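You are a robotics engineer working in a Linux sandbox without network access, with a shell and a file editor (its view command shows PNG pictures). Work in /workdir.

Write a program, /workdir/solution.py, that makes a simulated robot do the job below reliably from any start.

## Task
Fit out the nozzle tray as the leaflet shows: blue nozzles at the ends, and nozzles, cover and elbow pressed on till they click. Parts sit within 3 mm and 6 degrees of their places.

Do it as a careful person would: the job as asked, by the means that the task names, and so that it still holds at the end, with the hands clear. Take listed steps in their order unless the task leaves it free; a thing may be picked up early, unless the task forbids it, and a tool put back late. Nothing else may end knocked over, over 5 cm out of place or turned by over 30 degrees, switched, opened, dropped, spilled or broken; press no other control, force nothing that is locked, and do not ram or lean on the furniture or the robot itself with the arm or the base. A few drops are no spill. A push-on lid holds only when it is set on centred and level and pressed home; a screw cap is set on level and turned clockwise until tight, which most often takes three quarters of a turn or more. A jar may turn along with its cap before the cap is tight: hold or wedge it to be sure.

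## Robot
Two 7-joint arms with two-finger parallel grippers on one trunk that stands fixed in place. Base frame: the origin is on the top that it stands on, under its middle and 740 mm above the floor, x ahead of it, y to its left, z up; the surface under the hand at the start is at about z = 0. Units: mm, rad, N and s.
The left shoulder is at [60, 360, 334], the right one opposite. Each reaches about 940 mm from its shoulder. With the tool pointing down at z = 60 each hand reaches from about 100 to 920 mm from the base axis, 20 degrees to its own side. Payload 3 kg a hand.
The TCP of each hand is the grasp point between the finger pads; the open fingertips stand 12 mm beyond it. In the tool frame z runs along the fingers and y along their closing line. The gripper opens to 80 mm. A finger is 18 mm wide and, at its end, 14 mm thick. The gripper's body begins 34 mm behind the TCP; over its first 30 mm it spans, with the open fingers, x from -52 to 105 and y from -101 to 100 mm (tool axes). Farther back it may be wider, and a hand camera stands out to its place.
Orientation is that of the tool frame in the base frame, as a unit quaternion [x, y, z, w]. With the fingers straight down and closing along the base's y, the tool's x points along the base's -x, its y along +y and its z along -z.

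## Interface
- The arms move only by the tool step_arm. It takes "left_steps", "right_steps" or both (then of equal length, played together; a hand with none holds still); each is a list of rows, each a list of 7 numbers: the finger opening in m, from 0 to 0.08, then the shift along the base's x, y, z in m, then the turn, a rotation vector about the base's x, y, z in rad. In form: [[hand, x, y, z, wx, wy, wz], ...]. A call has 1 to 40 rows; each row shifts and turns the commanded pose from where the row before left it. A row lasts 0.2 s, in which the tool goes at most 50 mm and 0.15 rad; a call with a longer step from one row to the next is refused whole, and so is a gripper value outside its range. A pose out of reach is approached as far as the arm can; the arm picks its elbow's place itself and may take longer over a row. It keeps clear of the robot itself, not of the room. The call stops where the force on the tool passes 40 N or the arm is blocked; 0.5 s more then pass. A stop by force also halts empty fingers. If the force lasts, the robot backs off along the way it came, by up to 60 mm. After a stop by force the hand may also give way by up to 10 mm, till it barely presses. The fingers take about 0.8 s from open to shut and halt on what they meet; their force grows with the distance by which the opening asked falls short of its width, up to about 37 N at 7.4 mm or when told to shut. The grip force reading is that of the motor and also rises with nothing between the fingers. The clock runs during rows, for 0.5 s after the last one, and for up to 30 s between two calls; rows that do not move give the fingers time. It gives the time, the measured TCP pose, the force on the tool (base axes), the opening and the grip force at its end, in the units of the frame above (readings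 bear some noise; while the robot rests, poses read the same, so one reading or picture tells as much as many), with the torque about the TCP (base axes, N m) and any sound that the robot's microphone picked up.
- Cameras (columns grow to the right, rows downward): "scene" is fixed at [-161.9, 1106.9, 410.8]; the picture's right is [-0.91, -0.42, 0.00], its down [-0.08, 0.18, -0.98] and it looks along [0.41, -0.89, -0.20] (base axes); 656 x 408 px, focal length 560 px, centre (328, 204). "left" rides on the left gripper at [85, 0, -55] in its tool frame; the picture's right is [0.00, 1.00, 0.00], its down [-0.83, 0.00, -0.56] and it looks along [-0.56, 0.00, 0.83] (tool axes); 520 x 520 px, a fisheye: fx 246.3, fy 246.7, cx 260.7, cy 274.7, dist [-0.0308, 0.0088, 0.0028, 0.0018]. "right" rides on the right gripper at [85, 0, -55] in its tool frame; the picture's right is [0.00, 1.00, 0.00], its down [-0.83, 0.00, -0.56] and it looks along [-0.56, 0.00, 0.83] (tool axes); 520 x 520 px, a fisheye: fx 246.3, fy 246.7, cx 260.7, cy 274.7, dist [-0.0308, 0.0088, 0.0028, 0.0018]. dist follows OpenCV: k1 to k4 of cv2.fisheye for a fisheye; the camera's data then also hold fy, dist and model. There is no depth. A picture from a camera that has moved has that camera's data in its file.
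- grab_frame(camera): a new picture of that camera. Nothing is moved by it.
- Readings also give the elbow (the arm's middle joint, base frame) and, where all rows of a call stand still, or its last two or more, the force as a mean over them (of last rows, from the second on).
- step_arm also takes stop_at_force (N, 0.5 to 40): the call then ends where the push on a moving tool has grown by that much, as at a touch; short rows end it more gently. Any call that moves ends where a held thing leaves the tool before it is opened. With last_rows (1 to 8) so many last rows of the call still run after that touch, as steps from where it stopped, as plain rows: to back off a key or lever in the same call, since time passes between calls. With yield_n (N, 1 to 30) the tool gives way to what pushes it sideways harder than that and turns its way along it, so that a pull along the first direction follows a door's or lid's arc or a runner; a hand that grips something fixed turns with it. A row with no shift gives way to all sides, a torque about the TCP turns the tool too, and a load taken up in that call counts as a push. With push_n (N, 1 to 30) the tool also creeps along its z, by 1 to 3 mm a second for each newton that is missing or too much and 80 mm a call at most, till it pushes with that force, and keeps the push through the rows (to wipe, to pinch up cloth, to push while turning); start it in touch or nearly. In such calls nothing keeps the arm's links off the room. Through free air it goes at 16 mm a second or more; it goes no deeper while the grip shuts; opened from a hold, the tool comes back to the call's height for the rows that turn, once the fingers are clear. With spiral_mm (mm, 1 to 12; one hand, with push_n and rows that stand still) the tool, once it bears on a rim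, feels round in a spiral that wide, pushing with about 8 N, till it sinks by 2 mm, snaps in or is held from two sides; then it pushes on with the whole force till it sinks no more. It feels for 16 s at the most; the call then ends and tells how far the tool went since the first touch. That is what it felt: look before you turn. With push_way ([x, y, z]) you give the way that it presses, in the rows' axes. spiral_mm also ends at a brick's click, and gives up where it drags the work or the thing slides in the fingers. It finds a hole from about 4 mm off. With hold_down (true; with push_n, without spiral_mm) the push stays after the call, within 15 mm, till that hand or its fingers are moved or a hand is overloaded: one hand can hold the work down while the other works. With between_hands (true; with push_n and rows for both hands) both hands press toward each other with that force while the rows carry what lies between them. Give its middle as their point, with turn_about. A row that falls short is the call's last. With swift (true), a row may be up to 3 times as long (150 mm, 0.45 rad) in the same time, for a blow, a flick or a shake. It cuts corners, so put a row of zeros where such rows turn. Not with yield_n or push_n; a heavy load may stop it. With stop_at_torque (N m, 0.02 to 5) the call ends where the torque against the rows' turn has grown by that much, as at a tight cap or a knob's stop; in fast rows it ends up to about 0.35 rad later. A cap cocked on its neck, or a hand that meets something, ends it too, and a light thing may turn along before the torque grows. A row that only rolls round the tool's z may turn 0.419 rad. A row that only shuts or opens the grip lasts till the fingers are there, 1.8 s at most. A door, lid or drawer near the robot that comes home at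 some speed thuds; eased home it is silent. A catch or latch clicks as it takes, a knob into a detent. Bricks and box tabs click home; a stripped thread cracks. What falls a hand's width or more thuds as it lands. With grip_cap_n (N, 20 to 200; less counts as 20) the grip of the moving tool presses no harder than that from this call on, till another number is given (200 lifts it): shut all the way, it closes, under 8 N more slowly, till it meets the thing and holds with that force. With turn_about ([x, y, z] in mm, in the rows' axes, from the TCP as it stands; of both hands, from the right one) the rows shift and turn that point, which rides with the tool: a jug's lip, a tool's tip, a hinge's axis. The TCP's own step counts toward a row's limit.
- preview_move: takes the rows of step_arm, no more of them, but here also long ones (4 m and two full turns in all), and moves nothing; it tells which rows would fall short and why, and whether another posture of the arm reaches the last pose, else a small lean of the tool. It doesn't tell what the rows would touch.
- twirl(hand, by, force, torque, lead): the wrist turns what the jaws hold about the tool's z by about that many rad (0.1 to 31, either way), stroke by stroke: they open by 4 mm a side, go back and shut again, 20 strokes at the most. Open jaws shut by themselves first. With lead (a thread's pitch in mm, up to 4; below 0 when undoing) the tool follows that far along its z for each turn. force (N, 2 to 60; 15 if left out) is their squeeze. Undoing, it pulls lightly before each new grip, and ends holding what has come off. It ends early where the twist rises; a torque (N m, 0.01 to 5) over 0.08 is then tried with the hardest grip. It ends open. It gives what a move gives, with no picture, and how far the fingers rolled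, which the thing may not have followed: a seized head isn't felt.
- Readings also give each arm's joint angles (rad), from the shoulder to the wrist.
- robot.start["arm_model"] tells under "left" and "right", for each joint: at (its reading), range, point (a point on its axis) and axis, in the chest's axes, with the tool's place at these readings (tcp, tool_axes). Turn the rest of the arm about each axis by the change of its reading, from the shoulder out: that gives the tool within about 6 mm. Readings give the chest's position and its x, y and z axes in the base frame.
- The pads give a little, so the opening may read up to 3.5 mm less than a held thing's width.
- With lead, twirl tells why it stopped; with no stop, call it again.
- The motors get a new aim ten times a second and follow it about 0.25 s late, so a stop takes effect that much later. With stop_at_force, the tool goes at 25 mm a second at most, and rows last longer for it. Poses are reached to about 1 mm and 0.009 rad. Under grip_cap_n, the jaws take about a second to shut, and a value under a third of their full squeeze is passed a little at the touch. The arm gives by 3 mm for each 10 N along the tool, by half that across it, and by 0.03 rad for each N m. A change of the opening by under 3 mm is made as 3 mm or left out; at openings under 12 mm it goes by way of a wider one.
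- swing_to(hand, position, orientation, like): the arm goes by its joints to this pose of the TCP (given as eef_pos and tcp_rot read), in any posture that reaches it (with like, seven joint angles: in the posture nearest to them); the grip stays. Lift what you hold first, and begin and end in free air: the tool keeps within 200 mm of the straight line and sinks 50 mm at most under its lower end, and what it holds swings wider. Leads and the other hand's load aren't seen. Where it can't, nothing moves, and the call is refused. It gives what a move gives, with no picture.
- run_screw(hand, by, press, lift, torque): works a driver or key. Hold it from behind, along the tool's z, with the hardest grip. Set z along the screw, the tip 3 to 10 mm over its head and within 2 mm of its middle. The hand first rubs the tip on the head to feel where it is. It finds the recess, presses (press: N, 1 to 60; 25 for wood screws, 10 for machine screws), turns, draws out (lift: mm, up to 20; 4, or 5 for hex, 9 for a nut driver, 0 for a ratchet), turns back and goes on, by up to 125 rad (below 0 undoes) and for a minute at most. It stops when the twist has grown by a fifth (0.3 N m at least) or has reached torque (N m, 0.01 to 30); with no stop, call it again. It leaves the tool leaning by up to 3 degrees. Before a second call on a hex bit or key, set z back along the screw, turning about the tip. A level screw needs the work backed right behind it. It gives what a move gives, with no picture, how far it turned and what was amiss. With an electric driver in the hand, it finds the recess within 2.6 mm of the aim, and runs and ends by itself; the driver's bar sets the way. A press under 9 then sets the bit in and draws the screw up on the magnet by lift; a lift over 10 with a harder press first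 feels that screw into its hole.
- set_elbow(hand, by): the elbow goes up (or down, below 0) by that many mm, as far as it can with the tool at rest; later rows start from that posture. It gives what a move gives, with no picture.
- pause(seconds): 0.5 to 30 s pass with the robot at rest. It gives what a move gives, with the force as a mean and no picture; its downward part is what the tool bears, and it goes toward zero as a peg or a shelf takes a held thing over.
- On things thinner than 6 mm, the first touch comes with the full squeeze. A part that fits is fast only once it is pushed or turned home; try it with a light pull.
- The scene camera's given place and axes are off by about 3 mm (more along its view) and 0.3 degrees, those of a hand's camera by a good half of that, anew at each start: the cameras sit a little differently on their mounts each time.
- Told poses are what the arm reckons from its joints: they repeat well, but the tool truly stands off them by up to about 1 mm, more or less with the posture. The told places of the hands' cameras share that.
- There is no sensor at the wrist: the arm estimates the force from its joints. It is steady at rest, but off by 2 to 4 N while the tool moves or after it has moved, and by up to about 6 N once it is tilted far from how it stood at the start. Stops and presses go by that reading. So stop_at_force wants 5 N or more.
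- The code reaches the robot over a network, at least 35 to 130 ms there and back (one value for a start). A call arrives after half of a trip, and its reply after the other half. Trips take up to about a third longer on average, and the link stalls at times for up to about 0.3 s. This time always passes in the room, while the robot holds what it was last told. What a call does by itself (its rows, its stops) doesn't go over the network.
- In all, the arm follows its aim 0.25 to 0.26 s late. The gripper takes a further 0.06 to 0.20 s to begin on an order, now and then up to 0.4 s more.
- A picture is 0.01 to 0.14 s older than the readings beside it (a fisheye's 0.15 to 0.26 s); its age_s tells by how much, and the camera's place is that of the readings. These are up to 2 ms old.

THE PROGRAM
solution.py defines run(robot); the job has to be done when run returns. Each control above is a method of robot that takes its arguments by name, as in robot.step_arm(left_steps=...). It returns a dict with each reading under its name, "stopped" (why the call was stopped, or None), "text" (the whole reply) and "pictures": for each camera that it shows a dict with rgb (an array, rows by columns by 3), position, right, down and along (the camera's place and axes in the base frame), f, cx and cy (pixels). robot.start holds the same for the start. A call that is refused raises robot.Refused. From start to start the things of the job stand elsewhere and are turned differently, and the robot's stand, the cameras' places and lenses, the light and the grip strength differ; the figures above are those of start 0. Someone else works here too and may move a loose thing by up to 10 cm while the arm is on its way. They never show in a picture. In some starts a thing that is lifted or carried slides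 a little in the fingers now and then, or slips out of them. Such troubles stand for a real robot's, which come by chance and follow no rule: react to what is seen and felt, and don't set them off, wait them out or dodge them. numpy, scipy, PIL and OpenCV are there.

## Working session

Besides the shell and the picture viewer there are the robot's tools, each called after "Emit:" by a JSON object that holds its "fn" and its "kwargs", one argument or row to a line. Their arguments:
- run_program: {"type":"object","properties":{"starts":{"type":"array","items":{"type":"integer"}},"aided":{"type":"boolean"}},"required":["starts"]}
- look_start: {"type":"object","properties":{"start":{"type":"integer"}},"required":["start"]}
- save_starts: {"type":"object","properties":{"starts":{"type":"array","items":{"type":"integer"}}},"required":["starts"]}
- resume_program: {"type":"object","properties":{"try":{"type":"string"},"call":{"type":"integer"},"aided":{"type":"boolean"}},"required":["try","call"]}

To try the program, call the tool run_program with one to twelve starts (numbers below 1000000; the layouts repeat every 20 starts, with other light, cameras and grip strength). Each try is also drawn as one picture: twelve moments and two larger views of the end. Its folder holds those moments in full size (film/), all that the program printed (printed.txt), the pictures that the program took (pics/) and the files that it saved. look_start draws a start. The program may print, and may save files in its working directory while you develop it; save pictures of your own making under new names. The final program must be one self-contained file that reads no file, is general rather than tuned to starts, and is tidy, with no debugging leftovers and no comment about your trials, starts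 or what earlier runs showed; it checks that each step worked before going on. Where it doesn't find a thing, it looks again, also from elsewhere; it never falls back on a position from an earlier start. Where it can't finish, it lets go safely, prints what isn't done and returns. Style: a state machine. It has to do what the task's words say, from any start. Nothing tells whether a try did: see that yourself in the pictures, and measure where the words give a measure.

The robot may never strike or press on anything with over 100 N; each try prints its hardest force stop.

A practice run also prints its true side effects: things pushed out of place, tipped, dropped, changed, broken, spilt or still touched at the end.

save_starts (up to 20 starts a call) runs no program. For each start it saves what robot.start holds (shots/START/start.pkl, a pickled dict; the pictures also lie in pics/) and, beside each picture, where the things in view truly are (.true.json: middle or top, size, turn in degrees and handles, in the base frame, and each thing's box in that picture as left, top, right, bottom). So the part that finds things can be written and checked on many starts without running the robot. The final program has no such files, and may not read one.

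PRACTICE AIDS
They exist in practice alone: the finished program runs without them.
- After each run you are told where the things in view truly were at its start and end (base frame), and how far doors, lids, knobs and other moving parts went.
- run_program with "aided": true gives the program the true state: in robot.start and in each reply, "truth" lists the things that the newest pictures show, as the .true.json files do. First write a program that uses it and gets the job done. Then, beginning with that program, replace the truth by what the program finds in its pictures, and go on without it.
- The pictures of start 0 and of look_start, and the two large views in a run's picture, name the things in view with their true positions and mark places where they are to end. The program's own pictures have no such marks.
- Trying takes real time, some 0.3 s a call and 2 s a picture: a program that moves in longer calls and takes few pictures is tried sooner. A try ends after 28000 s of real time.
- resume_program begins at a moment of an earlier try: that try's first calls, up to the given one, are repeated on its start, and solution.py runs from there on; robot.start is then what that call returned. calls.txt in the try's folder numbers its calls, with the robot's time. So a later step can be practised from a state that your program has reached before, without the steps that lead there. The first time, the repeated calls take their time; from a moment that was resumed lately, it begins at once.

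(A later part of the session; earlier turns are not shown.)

```bash
cd /workdir; cat src/60_*
```

```text
# ---------------------------------------------------------------- the job

HOVER = 42
SURE = 0.64
MOST_TROUBLES, MOST_PASSES = 10, 110
# The way of a plate's lowest corner: along and across the tray, under its rim, and the plate's pitch and roll.
WAYS_IN = {TRAY_LINER: ((-2.5, -3.4, -4, 1.5, 25), (-2.5, -3.4, 5, 1.5, 25), (1.6, -3.4, 5, 1.5, 25), (1.6, -3.4, 14, 1.5, 25),
                        (0, -3.4, 26, 0, 25), (0, -1.4, 26, 0, 13), (0, 0, 25, 0, 0)),
           TRAY_COVER: ((-2.5, -2.5, -4, 1.2, 6), (-2.5, -2.5, 4.5, 1.2, 6), (1.2, 1, 4.5, 1.2, 6), (1.2, 1, 4.5, 0, 0))}
ASIDE = ((0, 0), (0, 0), (1.5, 0), (-1.5, 0), (0, 1.5), (0, -1.5), (1.7, 1.7), (-1.7, -1.7), (1.7, -1.7), (-1.7, 1.7))
ELBOW_OUT = [-0.6, 0.8, 1.2, 2.6, 0.1, -0.1]
LOOKOUTS = [(320, 0), (320, 250), (320, -250), (320, 480), (320, -480), (460, 130), (460, -130), (460, 400),
            (460, -400), (140, 0), (160, 220), (160, -220), (160, 560), (160, -560), (360, 680), (360, -680)]


class Job:
    """A state machine: each state is a method that does its work, checks it, and returns the next state."""

    def __init__(self, robot):
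        readings = dict(robot.start)
        self.robot, self.scene = robot, Scene()
        self.left, self.right = self.arms = [Arm(robot, side, readings) for side in ("left", "right")]
        self.planner = Planner(self.scene, self.arms)
        self.steps, self.troubles, self.passes, self.lookouts = list(STEPS), 0, 0, list(LOOKOUTS)
        self.part = self.grip = None
        self.holder = self.hold = self.held_gap = None
        self.fitter, self.seat_turn, self.clicks, self.misses = None, None, 0, 0

    def run(self):
        state = self.survey
        while state and self.troubles < MOST_TROUBLES and self.passes < MOST_PASSES:
            self.passes += 1
            try:
                state = state()
            except (Trouble, self.robot.Refused) as trouble:
                print(f"{self.step.kind.name}: {trouble}")
                self.troubles += 1
                state = self.recover
        self.finish()

    # ---- helpers

    @property
    def step(self):
        return self.steps[0]

    @property
    def clicked(self):
        return self.fitter.clicks > self.clicks

    def travel(self, arm, goal, opening=None, alone=True):
        """Take an arm to a pose, turning well in front of the leaflet; if alone, the other arm goes home first."""
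        if alone:
            self.send_home(self.planner.other(arm))
            if arm.askew and arm is not self.holder:
                self.straighten(arm)
        limit = np.inf
        if self.scene.leaflet is not None:
            foot = min(apply(self.scene.leaflet, (x, 0, 0))[0] for x in (-LEAFLET_WIDTH / 2, LEAFLET_WIDTH / 2))
            limit = foot - (115 if arm is self.holder and self.part.kind.plate else 55)
        arm.travel(goal, opening, limit)

    def straighten(self, arm):
        """Take an arm up into the open, and there back into the plain posture."""
        high = at_height(upright(arm.aim), 270)
        self.travel(arm, shift(min(0, 380 - high[0, 3])) @ high, alone=False)
        arm.swing(arm.aim)

    def send_home(self, arm):
        if arm.askew and not arm.at_home:
            self.straighten(arm)
        if not arm.at_home:
            self.travel(arm, arm.home, alone=False)
        if arm.askew:
            arm.swing(arm.home)

    def holding(self):
        return self.holder is not None and abs(self.holder.gap - self.held_gap) < 0.45 * self.held_gap

    def check_hold(self):
        if not self.holding():
            raise Trouble("it has slipped out of the fingers")

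    def close_on(self, arm, width, T):
        """Shut the fingers on the part, which is at pose T, and make this arm its holder."""
        gap = arm.grip(0)
        if not width - 3.5 < gap < width + 2:
            raise Trouble(f"the fingers closed to {gap:.1f} mm, not on {width:.0f} mm")
        self.holder, self.held_gap, self.hold = arm, gap, inverse(arm.measured) @ T
        self.hold[1, 3] -= apply(self.hold, (0, 0, inverse(self.hold)[2, 3]))[1]

    def let_go(self):
        arm, self.holder = self.holder, None
        arm.grip(arm.gap + RELEASE + 0.7)
        return arm

    def sight(self, view, without=None):
        """A view with all that can hide a thing's edges in it."""
        held = [(self.part.kind.shape, view.tool @ self.hold)] if self.holder and without is not self.part else []
        return view, self.scene.blockers(without) + own_hand(view) + held

    def find_in_hand(self, view):
        """Measure the hold anew, for a part may have slid or turned between the pads."""
        kind, sights = self.part.kind, [self.sight(view, self.part)]
        pads, T = view.tool @ shift(z=TIP / 2), view.tool @ self.hold
        fits = []
        for slid in (False, True):
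            if slid:
                T = search_edges(kind.shape, T, sights, (2, 0, 7, 0, 18, 0), (1, 1, 1, 1, 3, 1), pads)
            if len(kind.turns) < 3:
                T = search_edges(kind.shape, T, sights, (0, 0, 0, 0, 0, 15), (1,) * 5 + (0.3 if kind.plate else 2,), T)
            sigma = (1.5, 0.4, 1.5, 0.7, 3, 4) if slid or kind.plate else (0.15, 0.4, 0.3, 0.5, 0.3, 4)
            fits.append(fit_edges(kind.shape, T, sights, sigma, pads))
        fit = fits[fits[1].support > fits[0].support + 0.15]
        if fit.support < 0.35:
            raise Trouble("it is not made out in the hand")
        self.hold = inverse(view.tool) @ fit.T

    def find_base(self, view):
        """Measure anew what the step's part goes on, for the tray has some play."""
        base = self.scene.base(self.step)
        sights = [self.sight(view, base)]
        T = at_height(level(base.T), LEVELS[base.kind])
        T = search_edges(base.kind.shape, T, sights, (3, 3, 0, 0, 0, 0), (1,) * 6)
        fit = fit_edges(base.kind.shape, T, sights, (2, 2, 0.7, 0.15, 0.15, 1), reaches=(3, 2, 1.5))
        if fit.support < 0.3:
            raise Trouble(f"the {base.kind.name} is not made out")
        base.T = fit.T

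    def seat_tool(self):
        """The holder's pose when the part is in its seat."""
        return self.scene.seat(self.step) @ self.seat_turn @ inverse(self.hold)

    def look_over(self, p):
        """Look down on a point with the arm that does it best; None if neither can."""
        choices = [(self.planner.viewing(arm, p, 0, (190, 260)), arm) for arm in self.arms]
        choice, arm = min(choices, key=lambda item: item[0].cost + 0.001 * np.linalg.norm(item[1].shoulder[:2] - p[:2]))
        if choice.pose is not None:
            self.travel(arm, choice.pose, 80)
            return Plan(arm.look())

    # ---- states: finding

    def survey(self):
        plans = []
        for arm, y in ((self.right, -190), (self.right, -420), (self.left, 40), (self.left, 270)):
            self.travel(arm, pointing_down((370, y, 230), 0), 80)
            plans.append(Plan(arm.look()))
        self.scene.set_up([plan.view for plan in plans])
        while self.scene.kit is None and self.lookouts:
            plans += filter(None, [self.look_over(self.lookouts.pop(0))])
            self.scene.set_up([plan.view for plan in plans])
        if self.scene.kit is None:
            print("The tray is nowhere to be seen.")
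            return None
        for plan in plans:
            self.scene.update(plan)
        return self.choose

    def choose(self):
        """Decide on the part for the next step, and on the arm that takes it."""
        if not self.steps:
            return None
        things = [t for t in self.scene.loose if t.kind is self.step.kind]
        choices = [(self.planner.picking(self.step, t), t) for t in things]
        choices = [(grip, t) for grip, t in choices if grip.arm]
        if not choices:
            return self.search
        self.grip, self.part = min(choices, key=lambda item: (item[1].score < SURE, item[0].cost))
        return self.inspect

    def search(self):
        if not self.lookouts:
            print(f"No {self.step.kind.name} is to be seen within reach.")
            return None
        plan = self.look_over(self.lookouts.pop(0))
        if plan:
            self.scene.update(plan)
        return self.choose

    def inspect(self):
        """Find the part and its neighbours anew from close by, and settle the grip."""
        arm, old = self.grip.arm, self.part
        viewpoint = self.planner.viewing(arm, old.middle, yaw_of(self.grip.tool), (105, 150, 200), old).pose
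        if viewpoint is None:
            return self.approach
        self.travel(arm, viewpoint, 50)
        view = arm.look()
        self.scene.loose.remove(old)
        self.scene.update(Plan(view))
        fresh = [t for t in self.scene.loose if t.kind is old.kind and t.view is view and t.score > SURE - 0.04]
        self.part = min(fresh, key=lambda t: np.linalg.norm(t.middle - old.middle), default=old)
        if self.part is old or np.linalg.norm(self.part.middle - old.middle) > 30:
            if old.score < SURE:
                self.scene.loose = [t for t in self.scene.loose if t.score >= SURE or t.view is not view]
                return self.choose
            self.lookouts = [old.middle] + LOOKOUTS
            raise Trouble("it is not where it was seen")
        self.grip = self.planner.picking(self.step, self.part, variety=min(self.troubles, 4))
        if not self.grip.arm:
            return self.choose
        hemmed_in = self.scene.room(self.grip.tool, self.grip.opening) < 2 or self.grip.cost > LAY_DOWN_COST + 4
        return self.free if hemmed_in and not self.part.upright else self.approach

    # ---- states: taking

    def free(self):
        """Draw a part that lies too close to something else into the open, under the shut fingertips."""
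        drag = self.planner.dragging(self.part)
        if drag is None:
            return self.approach
        arm = drag.arm
        self.travel(arm, raised(drag.tool, 12), 0)
        if arm.feel(raised(drag.tool, -4), step=1.5):
            arm.slide([raised(arm.aim, -1)])
            arm.slide(arm.line(pose(DRAG * drag.way) @ arm.aim, 3))
        arm.move(raised(arm.aim, 20), step=5)
        self.part.T = pose(0.7 * DRAG * drag.way) @ self.part.T
        self.troubles += 1
        return self.choose

    def approach(self):
        """Hover over the part, see that it is still there, and correct the grip."""
        arm, part = self.grip.arm, self.part
        self.travel(arm, raised(self.grip.tool, HOVER), self.grip.opening)
        sights = [self.sight(arm.look())]
        T = search_edges(part.kind.shape, part.T, sights, (3, 3, 0, 0, 0, 0), (1,) * 6)
        fit = fit_edges(part.kind.shape, T, sights, (1.5, 1.5, 0.6, 1, 1, 3), reaches=(3, 2, 1.5))
        if fit.support < 0.42:
            raise Trouble("it is not under the hand")
        moved = fit.T @ inverse(part.T)
        tool = pose(apply(moved, self.grip.tool[:3, 3])) @ turn(EZ, heading(moved[:3, 0])) @ pose(R=self.grip.tool[:3, :3])
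        self.grip, part.T = self.grip._replace(tool=tool), fit.T
        return self.pick

    def pick(self):
        arm, tool = self.grip.arm, self.grip.tool
        arm.move(raised(tool, HOVER - 8))
        short = arm.feel(tool, step=3)
        if short > 3:
            raise Trouble(f"the fingers met something {short:.0f} mm early")
        if short:
            arm.slide([raised(arm.aim, 1.5)])
        self.close_on(arm, self.grip.width, self.part.T)
        self.scene.loose.remove(self.part)
        arm.move(raised(arm.aim, 30), step=10)
        self.check_hold()
        return self.route

    def route(self):
        """The holder fits the part itself, passes it on, or lays it down for a better grip."""
        ways = ((self.planner.fitting(self.step, self.holder, self.hold).cost, self.present),
                (self.planner.taking(self.step, self.holder, self.hold, self.held_gap).cost, self.hand_over),
                (LAY_DOWN_COST + 3, self.lay_down))
        return min(ways, key=lambda way: way[0])[1]

    def hand_over(self):
        giver, kind = self.holder, self.part.kind
        taker = self.planner.other(giver)
        meeting = self.planner.meeting(giver, self.hold)
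        grip = self.planner.taking(self.step, giver, self.hold, self.held_gap).pose
        self.travel(giver, upright(meeting))
        giver.move(meeting)
        self.check_hold()
        T = giver.measured @ self.hold
        ready = T @ grip @ shift(z=-100)
        taker.swing(raised(ready, 120), ELBOW_OUT + [-2.8 if abs(yaw_of(ready)) > 90 else 0.35])
        taker.go(taker.line(ready) + taker.line(T @ grip @ shift(z=-32), 30, ready), kind.top[1] + 16)
        view = taker.look()
        sights = [(view, own_hand(view) + [(hand_shape(giver.gap), meeting)])]
        T = search_edges(kind.shape, T, sights, (6, 2, 5, 0, 15, 0), (1.5, 1, 1.25, 1, 5, 1), meeting)
        fit = fit_edges(kind.shape, T, sights, (2, 1.5, 2, 6, 3, 1.5), meeting)
        self.check_hold()
        if fit.support < 0.35:
            raise Trouble("it is not made out in the other hand")
        taker.move(fit.T @ grip @ shift(z=-20))
        if taker.feel(fit.T @ grip, step=3) > 2:
            raise Trouble("the taking hand met something early")
        self.close_on(taker, kind.top[1], fit.T)
        giver.grip(giver.gap + 12)
        giver.move(giver.aim @ shift(z=-80), step=20)
        self.send_home(giver)
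        taker.move(upright(taker.aim))
        self.straighten(taker)
        self.check_hold()
        return self.route

    def lay_down(self):
        arm = self.holder
        T = self.planner.laying(self.part.kind, arm, self.hold, self.part.T).pose
        if T is None:
            raise Trouble("there is no free place for it")
        tool = T @ inverse(self.hold)
        self.travel(arm, raised(tool, 15))
        self.check_hold()
        arm.feel(raised(tool, -1))
        self.let_go()
        arm.move(raised(arm.aim, 30), step=10)
        self.scene.loose.append(Thing(self.part.kind, T, self.part.view))
        self.troubles += 1
        return self.choose

    # ---- states: fitting

    def present(self):
        """Bring the part over its seat, measuring both on the way down."""
        arm = self.holder
        self.seat_turn = self.planner.fitting(self.step, arm, self.hold).pose
        above = at_height(self.seat_tool(), TRAVEL_HEIGHT)
        aside = pose(-35 * unit(above[:3, 0] * (1, 1, 0))) @ above
        self.travel(arm, aside if arm.reaches(aside) else above)
        for last in (False, True):
            self.check_hold()
            view = arm.look()
            self.find_in_hand(view)
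            self.find_base(view)
            if not last:
                goal = raised(self.seat_tool(), self.step.depth + 8)
                over = at_height(goal, arm.aim[2, 3])
                arm.go(arm.line(over) + arm.line(goal, 10, over))
        return self.slip_in if self.part.kind.plate else self.insert

    def slip_in(self):
        """Dip one corner of a plate into the tray, slide it up to the end wall, and lower the rest after it."""
        arm, corner = self.holder, np.array([146, 27, self.part.kind.points[:, 2].min()])
        path, start = [], arm.aim
        for along, aside, sunk, pitch, roll in WAYS_IN[self.part.kind]:
            tilted = pose(corner) @ turn(EY, pitch) @ turn(EX, -roll) @ pose(-corner)
            goal = self.seat_tool() @ self.hold @ shift(along, aside, self.step.depth - sunk) @ tilted @ inverse(self.hold)
            path += arm.line(goal, 2, start) + [goal]
            start = goal
        arm.slide(path, stop_at_force=15)
        return self.insert

    def insert(self):
        """Lower the part into its seat and push it home; after a landing on the rim, the next try is a little aside."""
        arm, step, tool = self.holder, self.step, self.seat_tool()
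        if not step.kind.plate:
            tool = tool @ shift(*ASIDE[self.misses % len(ASIDE)])
            arm.move(raised(tool, step.depth + 4))
        self.fitter, self.clicks = arm, arm.clicks
        short = arm.feel(raised(tool, -1), step=1.5) - 1
        if step.clicks and not self.clicked and short < step.caught + 3:
            arm.push(23, tool[2, 3] - 3)
            if not self.clicked:
                self.find_in_hand(arm.look())
        self.check_hold()
        off = (inverse(self.scene.seat(step)) @ arm.measured @ self.hold)[:3, 3]
        if not self.clicked and (off[2] > step.caught or np.hypot(*off[:2]) > 4):
            self.misses += 1
            raise Trouble(f"it has landed {off[2]:.0f} mm above its seat and {np.hypot(*off[:2]):.0f} mm beside it")
        self.part.T = self.scene.seat(step) @ self.seat_turn
        self.let_go()
        arm.move(raised(arm.aim, 24), step=6)
        return self.press if step.clicks else self.check

    def press(self):
        """Press the part level, and home if it has not clicked yet, with the shut fingertips."""
        arm = self.fitter
        top = apply(self.part.T, (0, 0, self.part.kind.points[:, 2].max()))
        tool = pointing_down(top + TIP * EZ, yaw_of(arm.aim))
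        arm.move(raised(tool, 14), 0)
        arm.feel(raised(tool, -3), step=1.5)
        if not self.clicked:
            arm.push(32, tool[2, 3] - 3)
        arm.push(14, tool[2, 3] - 3)
        arm.move(raised(tool, 14))
        return self.check

    def check(self):
        """See that the part sits in its seat."""
        arm, step, seat = self.fitter, self.step, self.part.T
        arm.move(at_height(upright(arm.aim), max(100, seat[2, 3] + 60)), 50)
        sights = [self.sight(arm.look(), self.part)]
        T = search_edges(step.kind.shape, seat, sights, (2, 2, 0, 0, 0, 0), (1,) * 6)
        fit = fit_edges(step.kind.shape, T, sights, (1.5, 1.5, 1, 1, 1, 5), reaches=(3, 2, 1.5))
        seen = fit.support > 0.4 and rows_between(seat, fit.T, 4) < 1
        if not seen and not self.clicked:
            raise Trouble("it does not sit in its seat")
        if step.clicks and not (seen and self.clicked):
            print(f"The {step.kind.name} was not both heard to click and seen in its seat.")
        self.part.T = level((fit.T if seen else seat) @ inverse(self.seat_turn))
        self.scene.fitted.append(self.part)
        self.steps.pop(0)
        self.troubles, self.passes, self.misses, self.lookouts, self.part = 0, 0, 0, list(LOOKOUTS), None
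        return self.choose

    # ---- states: troubles and the end

    def recover(self):
        """Get the hands into free air, then go on with what is still held or look for the part again."""
        if self.holder and not self.holding():
            self.lookouts, self.holder = [self.holder.aim[:3, 3]] + LOOKOUTS, None
        for arm in self.arms:
            if arm is not self.holder and not arm.at_home:
                arm.grip(max(arm.opening, arm.gap + RELEASE))
                arm.move(arm.aim @ shift(z=-45), step=10)
        if self.scene.kit is None:
            return self.survey
        if self.holder:
            self.holder.move(raised(self.holder.aim, 30), step=10)
            return self.route
        return self.choose

    def finish(self):
        """Set down what is still held, take the hands clear, and tell how far the job got."""
        for action in (self.set_down, lambda: self.send_home(self.left), lambda: self.send_home(self.right)):
            try:
                action()
            except (Trouble, self.robot.Refused) as trouble:
                print(f"At the end: {trouble}")
        left = ", ".join(step.kind.name for step in self.steps)
        print(f"Not done: {left}" if left else "The tray is fitted out.")

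    def set_down(self):
        if self.holding():
            self.holder.move(raised(self.holder.aim, 30), step=10)
            self.part.T = self.holder.aim @ self.hold
            self.lay_down()


def run(robot):
    Job(robot).run()
```

```bash
cd /workdir; for f in dev/build.sh dev/trace.py dev/tr.sh dev/resume.sh dev/sub.py dev/only_survey.py dev/only_ce.py dev/views.py dev/z1.py dev/tplan.py dev/e1.py; do echo "#### $f"; cat $f; done
```

```text
#### dev/build.sh
#!/bin/bash
# usage: build.sh [extra files...]  -> solution.py
cd /workdir; cat src/*.py "$@" > solution.py; python -m py_compile solution.py
#### dev/trace.py


# ======== dev tracing
import pickle, time, sys
_LOG=[]; _OUT=open('trace.txt','w'); _TRUTH=[None]; _JOB=[None]
def tp(*a): print(*a,file=_OUT,flush=True)
def _f(T):
    return f"{np.round(T[:3,3],1)} r{np.round(np.degrees(Rotation.from_matrix(T[:3,:3]).as_rotvec()),1)}"
def _wrap_state(name):
    f=getattr(Job,name)
    def g(self):
        t=time.process_time(); tp(f"== {name} [{self.steps[0].kind.name if self.steps else ''}] t={self.left.readings['time_s']} call={_CALLS[0]}")
        _snap(self,name)
        if self.left.readings['time_s']>1700 and name not in('finish','lay_down'): print('WATCHDOG'); return None
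        try: r=f(self)
        except Exception as e: tp('   !!',type(e).__name__,e); raise
        finally: _dump()
        if name in('choose','inspect') and self.grip and self.grip.arm and self.part:
            g_=self.grip; tp(f"   part {self.part.middle.round(1)} up={self.part.upright} sc={self.part.score:.2f} grip {g_.arm.side} cost {g_.cost:.1f} w{g_.width} o{g_.opening} at {g_.tool[:3,3].round(1)} yaw {yaw_of(g_.tool):.0f} lean {angle(g_.tool[:3,2],-EZ):.0f} room {self.scene.room(g_.tool,g_.opening):.1f} cpu {time.process_time()-t:.1f}")
        return r
    g.__name__=name; setattr(Job,name,g)
for _n in 'survey choose search inspect free approach pick route hand_over lay_down present slip_in insert press check recover finish'.split(): _wrap_state(_n)
_CALLS=[0]; _SAVED=[0]
def _dump():
    with open('views.pkl','ab') as f:
        while _LOG: pickle.dump(_LOG.pop(0),f)
_take=Arm.take
def take(self,reply):
    v=_take(self,reply); v.index=_SAVED[0]; _SAVED[0]+=1; j=_JOB[0]
    _LOG.append(dict(side=self.side,pic=reply['pictures'][self.side],gap=self.gap,mount=self.mount,truth=reply.get('truth'),label=sys._getframe(2).f_code.co_name,
        hold=None if not j or j.holder is None else j.hold.copy(),part=None if not j or not j.part else (j.part.kind.name,j.part.T.copy()),
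        kit=j and j.scene.kit,leaflet=j and j.scene.leaflet,tray=j and j.scene.tray and j.scene.tray.T,loose=j and [(t.kind.name,t.T,t.score) for t in j.scene.loose],fitted=j and [(t.kind.name,t.T) for t in j.scene.fitted]))
    _TRUTH[0]=reply.get('truth'); tp(f"   view {v.index} {self.side} {_LOG[-1]['label']} tool {v.tool[:3,3].round(1)} aimerr {(v.tool-self.aim)[:3,3].round(1) if hasattr(self,'aim') else ''}")
    return v
Arm.take=take
_fit=fit_edges
_NM={id(NOZZLE):'drip',id(CONE):'cone',id(ELBOW):'elbow',id(LINER):'liner',id(COVER):'cover',id(EMPTY_TRAY.shape):'nozzle tray'}
def fit_edges(shape,T,*a,**k):
    r=_fit(shape,T,*a,**k); who=sys._getframe(1).f_code.co_name
    if who not in('find_things','calibrate_mount'):
        s=''
        if _TRUTH[0] and id(shape) in _NM:
            P=shape.surface(10); c=apply(r.T,(P.min(0)+P.max(0))/2); c=c if shape is not ELBOW else apply(r.T,(10,0,6))
            ts=[t for t in _TRUTH[0] if _NM[id(shape)] in t['name']]
            if ts:
                t=min(ts,key=lambda t:np.linalg.norm(c-t['centre'])); s=f" ERR {(c-t['centre']).round(1)} tilt {angle(r.T[:3,2],EZ):.1f}/{t['tilt']} yaw {heading(r.T[:3,0]):.1f}/{t['yaw']}"
        tp(f"   fit {who} {_NM.get(id(shape))} sup {r.support:.2f} at {r.T[:3,3].round(1)} d {(r.T-T)[:3,3].round(1)}{s}")
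    return r
_fih=Job.find_in_hand
def find_in_hand(self,view):
    old=self.hold; _fih(self,view); d=self.hold@inverse(old); tp('   hold',self.hold[:3,3].round(1),'change',(self.hold-old)[:3,3].round(1),np.degrees(rotation_between(old,self.hold)).round(1))
Job.find_in_hand=find_in_hand
_follow=Arm.follow
def follow(self,path,opening=None,**o):
    r=_follow(self,path,opening,**o); who=sys._getframe(1).f_code.co_name
    if who=='slide': tp(f"   joints {self.side} {self.aim[:3,3].round(0)} yaw {yaw_of(self.aim):.0f} lean {angle(self.aim[:3,2],-EZ):.0f} {np.round(r[self.side+'_joint angles'],1)}")
    if who!='slide' or r['halted'] or r.get('heard'):
        tp(f"   {who} {self.side} {o or ''} at {self.measured[:3,3].round(1)} goal {path[-1][:3,3].round(1)} F {r[self.side+'_ft_force']} gap {self.gap} {r.get('heard') or ''} {(r['halted'] or '').split('hand): ')[-1][:50]}", [l for l in r['text'].splitlines() if 'first touch' in l] if 'spiral_mm' in o else '')
    return r
Arm.follow=follow
_swing=Arm.swing
def swing(self,goal,like=None):
    b=np.round(self.readings[self.side+'_joint angles'],1); _swing(self,goal,like); tp(f"   swing {self.side} {b} -> {np.round(self.readings[self.side+'_joint angles'],1)} err {(self.measured-goal)[:3,3].round(1)}")
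Arm.swing=swing
class _Counting:
    def __init__(s,r): s.r=r; s.start=r.start; s.Refused=r.Refused
    def __getattr__(s,n):
        _CALLS[0]+=1; return getattr(s.r,n)
import io,base64,types
_FIXED=list(PARTS)+[EMPTY_TRAY]+list(STEPS)
class _P(pickle.Pickler):
    def persistent_id(s,o):
        for i,x in enumerate(_FIXED):
            if o is x: return str(i)
        if isinstance(o,_Counting): return 'robot'
        if isinstance(o,dict) and 'rgb' in o: return 'none'
        if isinstance(o,np.ndarray) and o.size>100000: return 'none'
        if isinstance(o,type) and globals().get(o.__name__) is o and o.__module__==__name__: return 'c'+o.__name__
def _snap(j,name):
    b=io.BytesIO(); _P(b).dump((name,j,_SAVED[0]))
    with open('snaps.txt','a') as f: print(_CALLS[0],name,base64.b64encode(b.getvalue()).decode(),file=f)
RESUME=None
Rod.fillet=0.0
def run(robot):
    global MOST_TROUBLES; MOST_TROUBLES=DEV_TROUBLES
    np.set_printoptions(suppress=True); r=_Counting(robot)
    if RESUME:
        class U(pickle.Unpickler):
            def persistent_load(s,i): return r if i=='robot' else None if i=='none' else globals()[i[1:]] if i[0]=='c' else _FIXED[int(i)]
        name,j,_SAVED[0]=U(io.BytesIO(base64.b64decode(RESUME[1]))).load(); _CALLS[0]=RESUME[0]; _SAVED[0]=0
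        for k,v in vars(Job(r) if 0 else j).items(): pass
        _JOB[0]=j; first=getattr(j,name)
        if 'experiment' in globals(): experiment(j); _dump(); return
        real=j.survey; j.survey=lambda:(j.__dict__.pop('survey'),first)[1]
    else: j=Job(r)
    _JOB[0]=j; j.run(); _dump(); tp('END',j.left.readings['time_s'],[s.kind.name for s in j.steps])
DEV_TROUBLES=5
#### dev/tr.sh
#!/bin/bash
# usage: tr.sh RUN [from-pattern]  short trace
grep -v "   slide .* gap [0-9.]* *$\|   joints\|view \|== route\|   grip \|   hold" /workdir/runs/$1*/trace.txt | sed 's/{.stop_at_force.: [0-9]*}//; s/the force on the tool changed by as much as was as/TOUCH/; s/  */ /g; s/\[ /[/g' | cut -c1-190
#### dev/resume.sh
#!/bin/bash
# usage: resume.sh RUN CALL [STATE] [extra.py]
cd /workdir; L=$(grep "^$2 $3" runs/$1*/snaps.txt | head -1); set -- "$1" "$2" "$3" "$4"
echo "RESUME=($2,'$(echo $L | cut -d' ' -f3)')" > /tmp/res.py; echo "resume at $(echo $L | cut -d' ' -f1,2)"
dev/build.sh dev/trace.py /tmp/res.py $4
#### dev/sub.py
def sub(f,a,b):
    f='/workdir/src/'+[x for x in __import__('os').listdir('/workdir/src') if x.startswith(f)][0]
    s=open(f).read(); assert s.count(a)==1,(f,s.count(a),a); open(f,'w').write(s.replace(a,b))
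def between(f,a,b,new):
    f='/workdir/src/'+[x for x in __import__('os').listdir('/workdir/src') if x.startswith(f)][0]
    s=open(f).read(); i=s.index(a); k=s.index(b,i+1) if b else len(s); open(f,'w').write(s[:i]+new+s[k:])
#### dev/only_survey.py

Job.choose=lambda self:(self.left.look(),None)[1]
Job.finish=lambda self:None
#### dev/only_ce.py

STEPS[:]=STEPS[-2:]
#### dev/views.py
from sheet import *
def getviews(run):
    f=open(glob.glob(f'/workdir/runs/{run}*/views.pkl')[-1],'rb'); L=[]
    while True:
        try: e=pickle.load(f)
        except EOFError: return L
        L.append(e)
def mk(e):
    v=View(e['pic'],e['gap'])
    if e['mount'] is not None: v.set_mount(e['mount'])
    return v
def rect(v,T,w,h,s,gam=.5):
    a,b=np.meshgrid((np.arange(int(w*s))-w*s/2)/s,-(np.arange(int(h*s))-h*s/2)/s)
    P=apply(T,np.stack([a,b,0*a],-1)); return (255*np.clip(v.sample(v.project(P))*.8,0,1)**gam).astype(np.uint8)
KINDS={k.name:k for k in PARTS}
def overlay(e,v=None):
    v=v or mk(e); im=cv2.resize(show(v),None,fx=2,fy=2,interpolation=cv2.INTER_CUBIC)
    def dr(shape,T,c):
        P,_=visible_outline(shape,T,v)
        for u in v.project(apply(T,P)): cv2.circle(im,tuple(int(round(2*a+.5)) for a in u),0,c,-1)
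    for n,T,_ in e['loose'] or []: dr(KINDS[n].shape,T,(0,255,0))
    if e['hold'] is not None: dr(KINDS[e['part'][0]].shape,v.tool@e['hold'],(255,0,255))
    return im
if __name__=='__main__':
    L=getviews(sys.argv[1]); ims=[]
    for i in map(int,sys.argv[2:]):
        im=show(mk(L[i])); cv2.putText(im,f"{i} {L[i]['side']} {L[i]['label']}",(5,15),0,.5,(255,255,0),1); ims.append(im[:440])
    sheet(ims,min(3,len(ims)))
#### dev/z1.py
from zoom import *
# usage: z1.py RUN half zoom views...   part overlay (held or at part.T)
L=getviews(sys.argv[1]); half,z=int(sys.argv[2]),int(sys.argv[3]); top=[];bot=[]
for i in map(int,sys.argv[4:]):
    e=L[i]; v=mk(e); k=KINDS[e['part'][0]]; T=v.tool@e['hold'] if e['hold'] is not None and e['label']!='hand_over' else e['part'][1]
    if e['label']=='hand_over': T=v.tool@shift(z=32+k.top[0])@turn(EY,180)
    im,o=crop(v,apply(T,k.points.mean(0)),half,z); top.append(im.copy()); draw(im,v,k.shape,T,(255,0,255),z,o,own_hand(v)); bot.append(im)
sheet(top+bot,len(top))
#### dev/tplan.py
from tfind import *
class FA(Arm):
    def __init__(s,side):
        s.side=side; s.sign=1 if side=='left' else -1; s.shoulder=np.array([60.,s.sign*360,334]); s.unreached=[]
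for s in map(int,sys.argv[1:]):
    f=f'/tmp/scene{s}.pkl'
    if not os.path.exists(f):
        log=getlog(s); plans=[Plan(e['view']) for e in log[2:6]]; sc=Scene(); sc.set_up([p.view for p in plans])
        for p in plans: sc.update(p)
        pickle.dump((sc.kit,sc.leaflet,[(t.kind.name,t.T,t.score) for t in sc.loose]),open(f,'wb'))
    sc=Scene(); sc.kit,sc.leaflet,L=pickle.load(open(f,'rb')); sc.tray=Thing(EMPTY_TRAY,sc.kit); K={k.name:k for k in PARTS}
    sc.loose=[Thing(K[n],T,None,x) for n,T,x in L if x>.6]; pl=Planner(sc,[FA('left'),FA('right')]); print('start',s)
    for st in STEPS:
        t0=time.time(); ch=[(pl.picking(st,t),t) for t in sc.loose if t.kind is st.kind]; g,t=min(ch,key=lambda x:x[0].cost); dt=time.time()-t0
        if g.arm is None: print('  NONE',st.kind.name); continue
        h=inverse(g.tool)@t.T; a,b=pl.fitting(st,g.arm,h),pl.taking(st,g.arm,h,g.width); room=sc.room(g.tool,g.opening); sc.loose.remove(t); x=''
        if min(a.cost,b.cost)>10: t0=time.time(); c=pl.laying(st.kind,g.arm,h,t.T); x=f'lay {c.cost:.1f} {c.pose[:3,3].round()} {time.time()-t0:.1f}s'
        elif a.cost<b.cost: x=f'yaw {yaw_of(sc.seat(st)@a.pose@inverse(h)):.0f}'
        print(f"  {st.kind.name[:5]} {t.middle.round()} {g.arm.side[0]} c{g.cost:.1f} w{g.width} o{g.opening} yaw {yaw_of(g.tool):.0f} lean {angle(g.tool[:3,2],-EZ):.0f} room {room:.1f} fit {a.cost:.1f} take {b.cost:.1f} {dt:.1f}s {x}")
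        sc.fitted.append(Thing(st.kind,sc.seat(st)))
#### dev/e1.py

def tru(r, *names, near=None):
    out=[]
    for n in names:
        ts=[t for t in r.get('truth') or [] if n in t['name']]
        if ts:
            t=min(ts,key=lambda t:np.linalg.norm(np.array(t['centre'])-near)); out.append(f"{n[:5]} {[int(c) for c in t['centre']]} t{t['tilt']} y{t['yaw']:.0f}")
    return ' '.join(out)
def experiment(j):
    f0=Arm.follow
    def f(self,path,*a,**k):
        r=f0(self,path,*a,**k)
        if self.aim[2,3]<45: print([l for l in r['text'].splitlines() if not l.startswith(('right_','chest','left_tcp','left_jo','left_el','left jo','right jo'))], tru(r,'white',near=self.aim[:3,3])); self.look()
        return r
    Arm.follow=f
    try: j.free()
    except Trouble as e: print(e)
```

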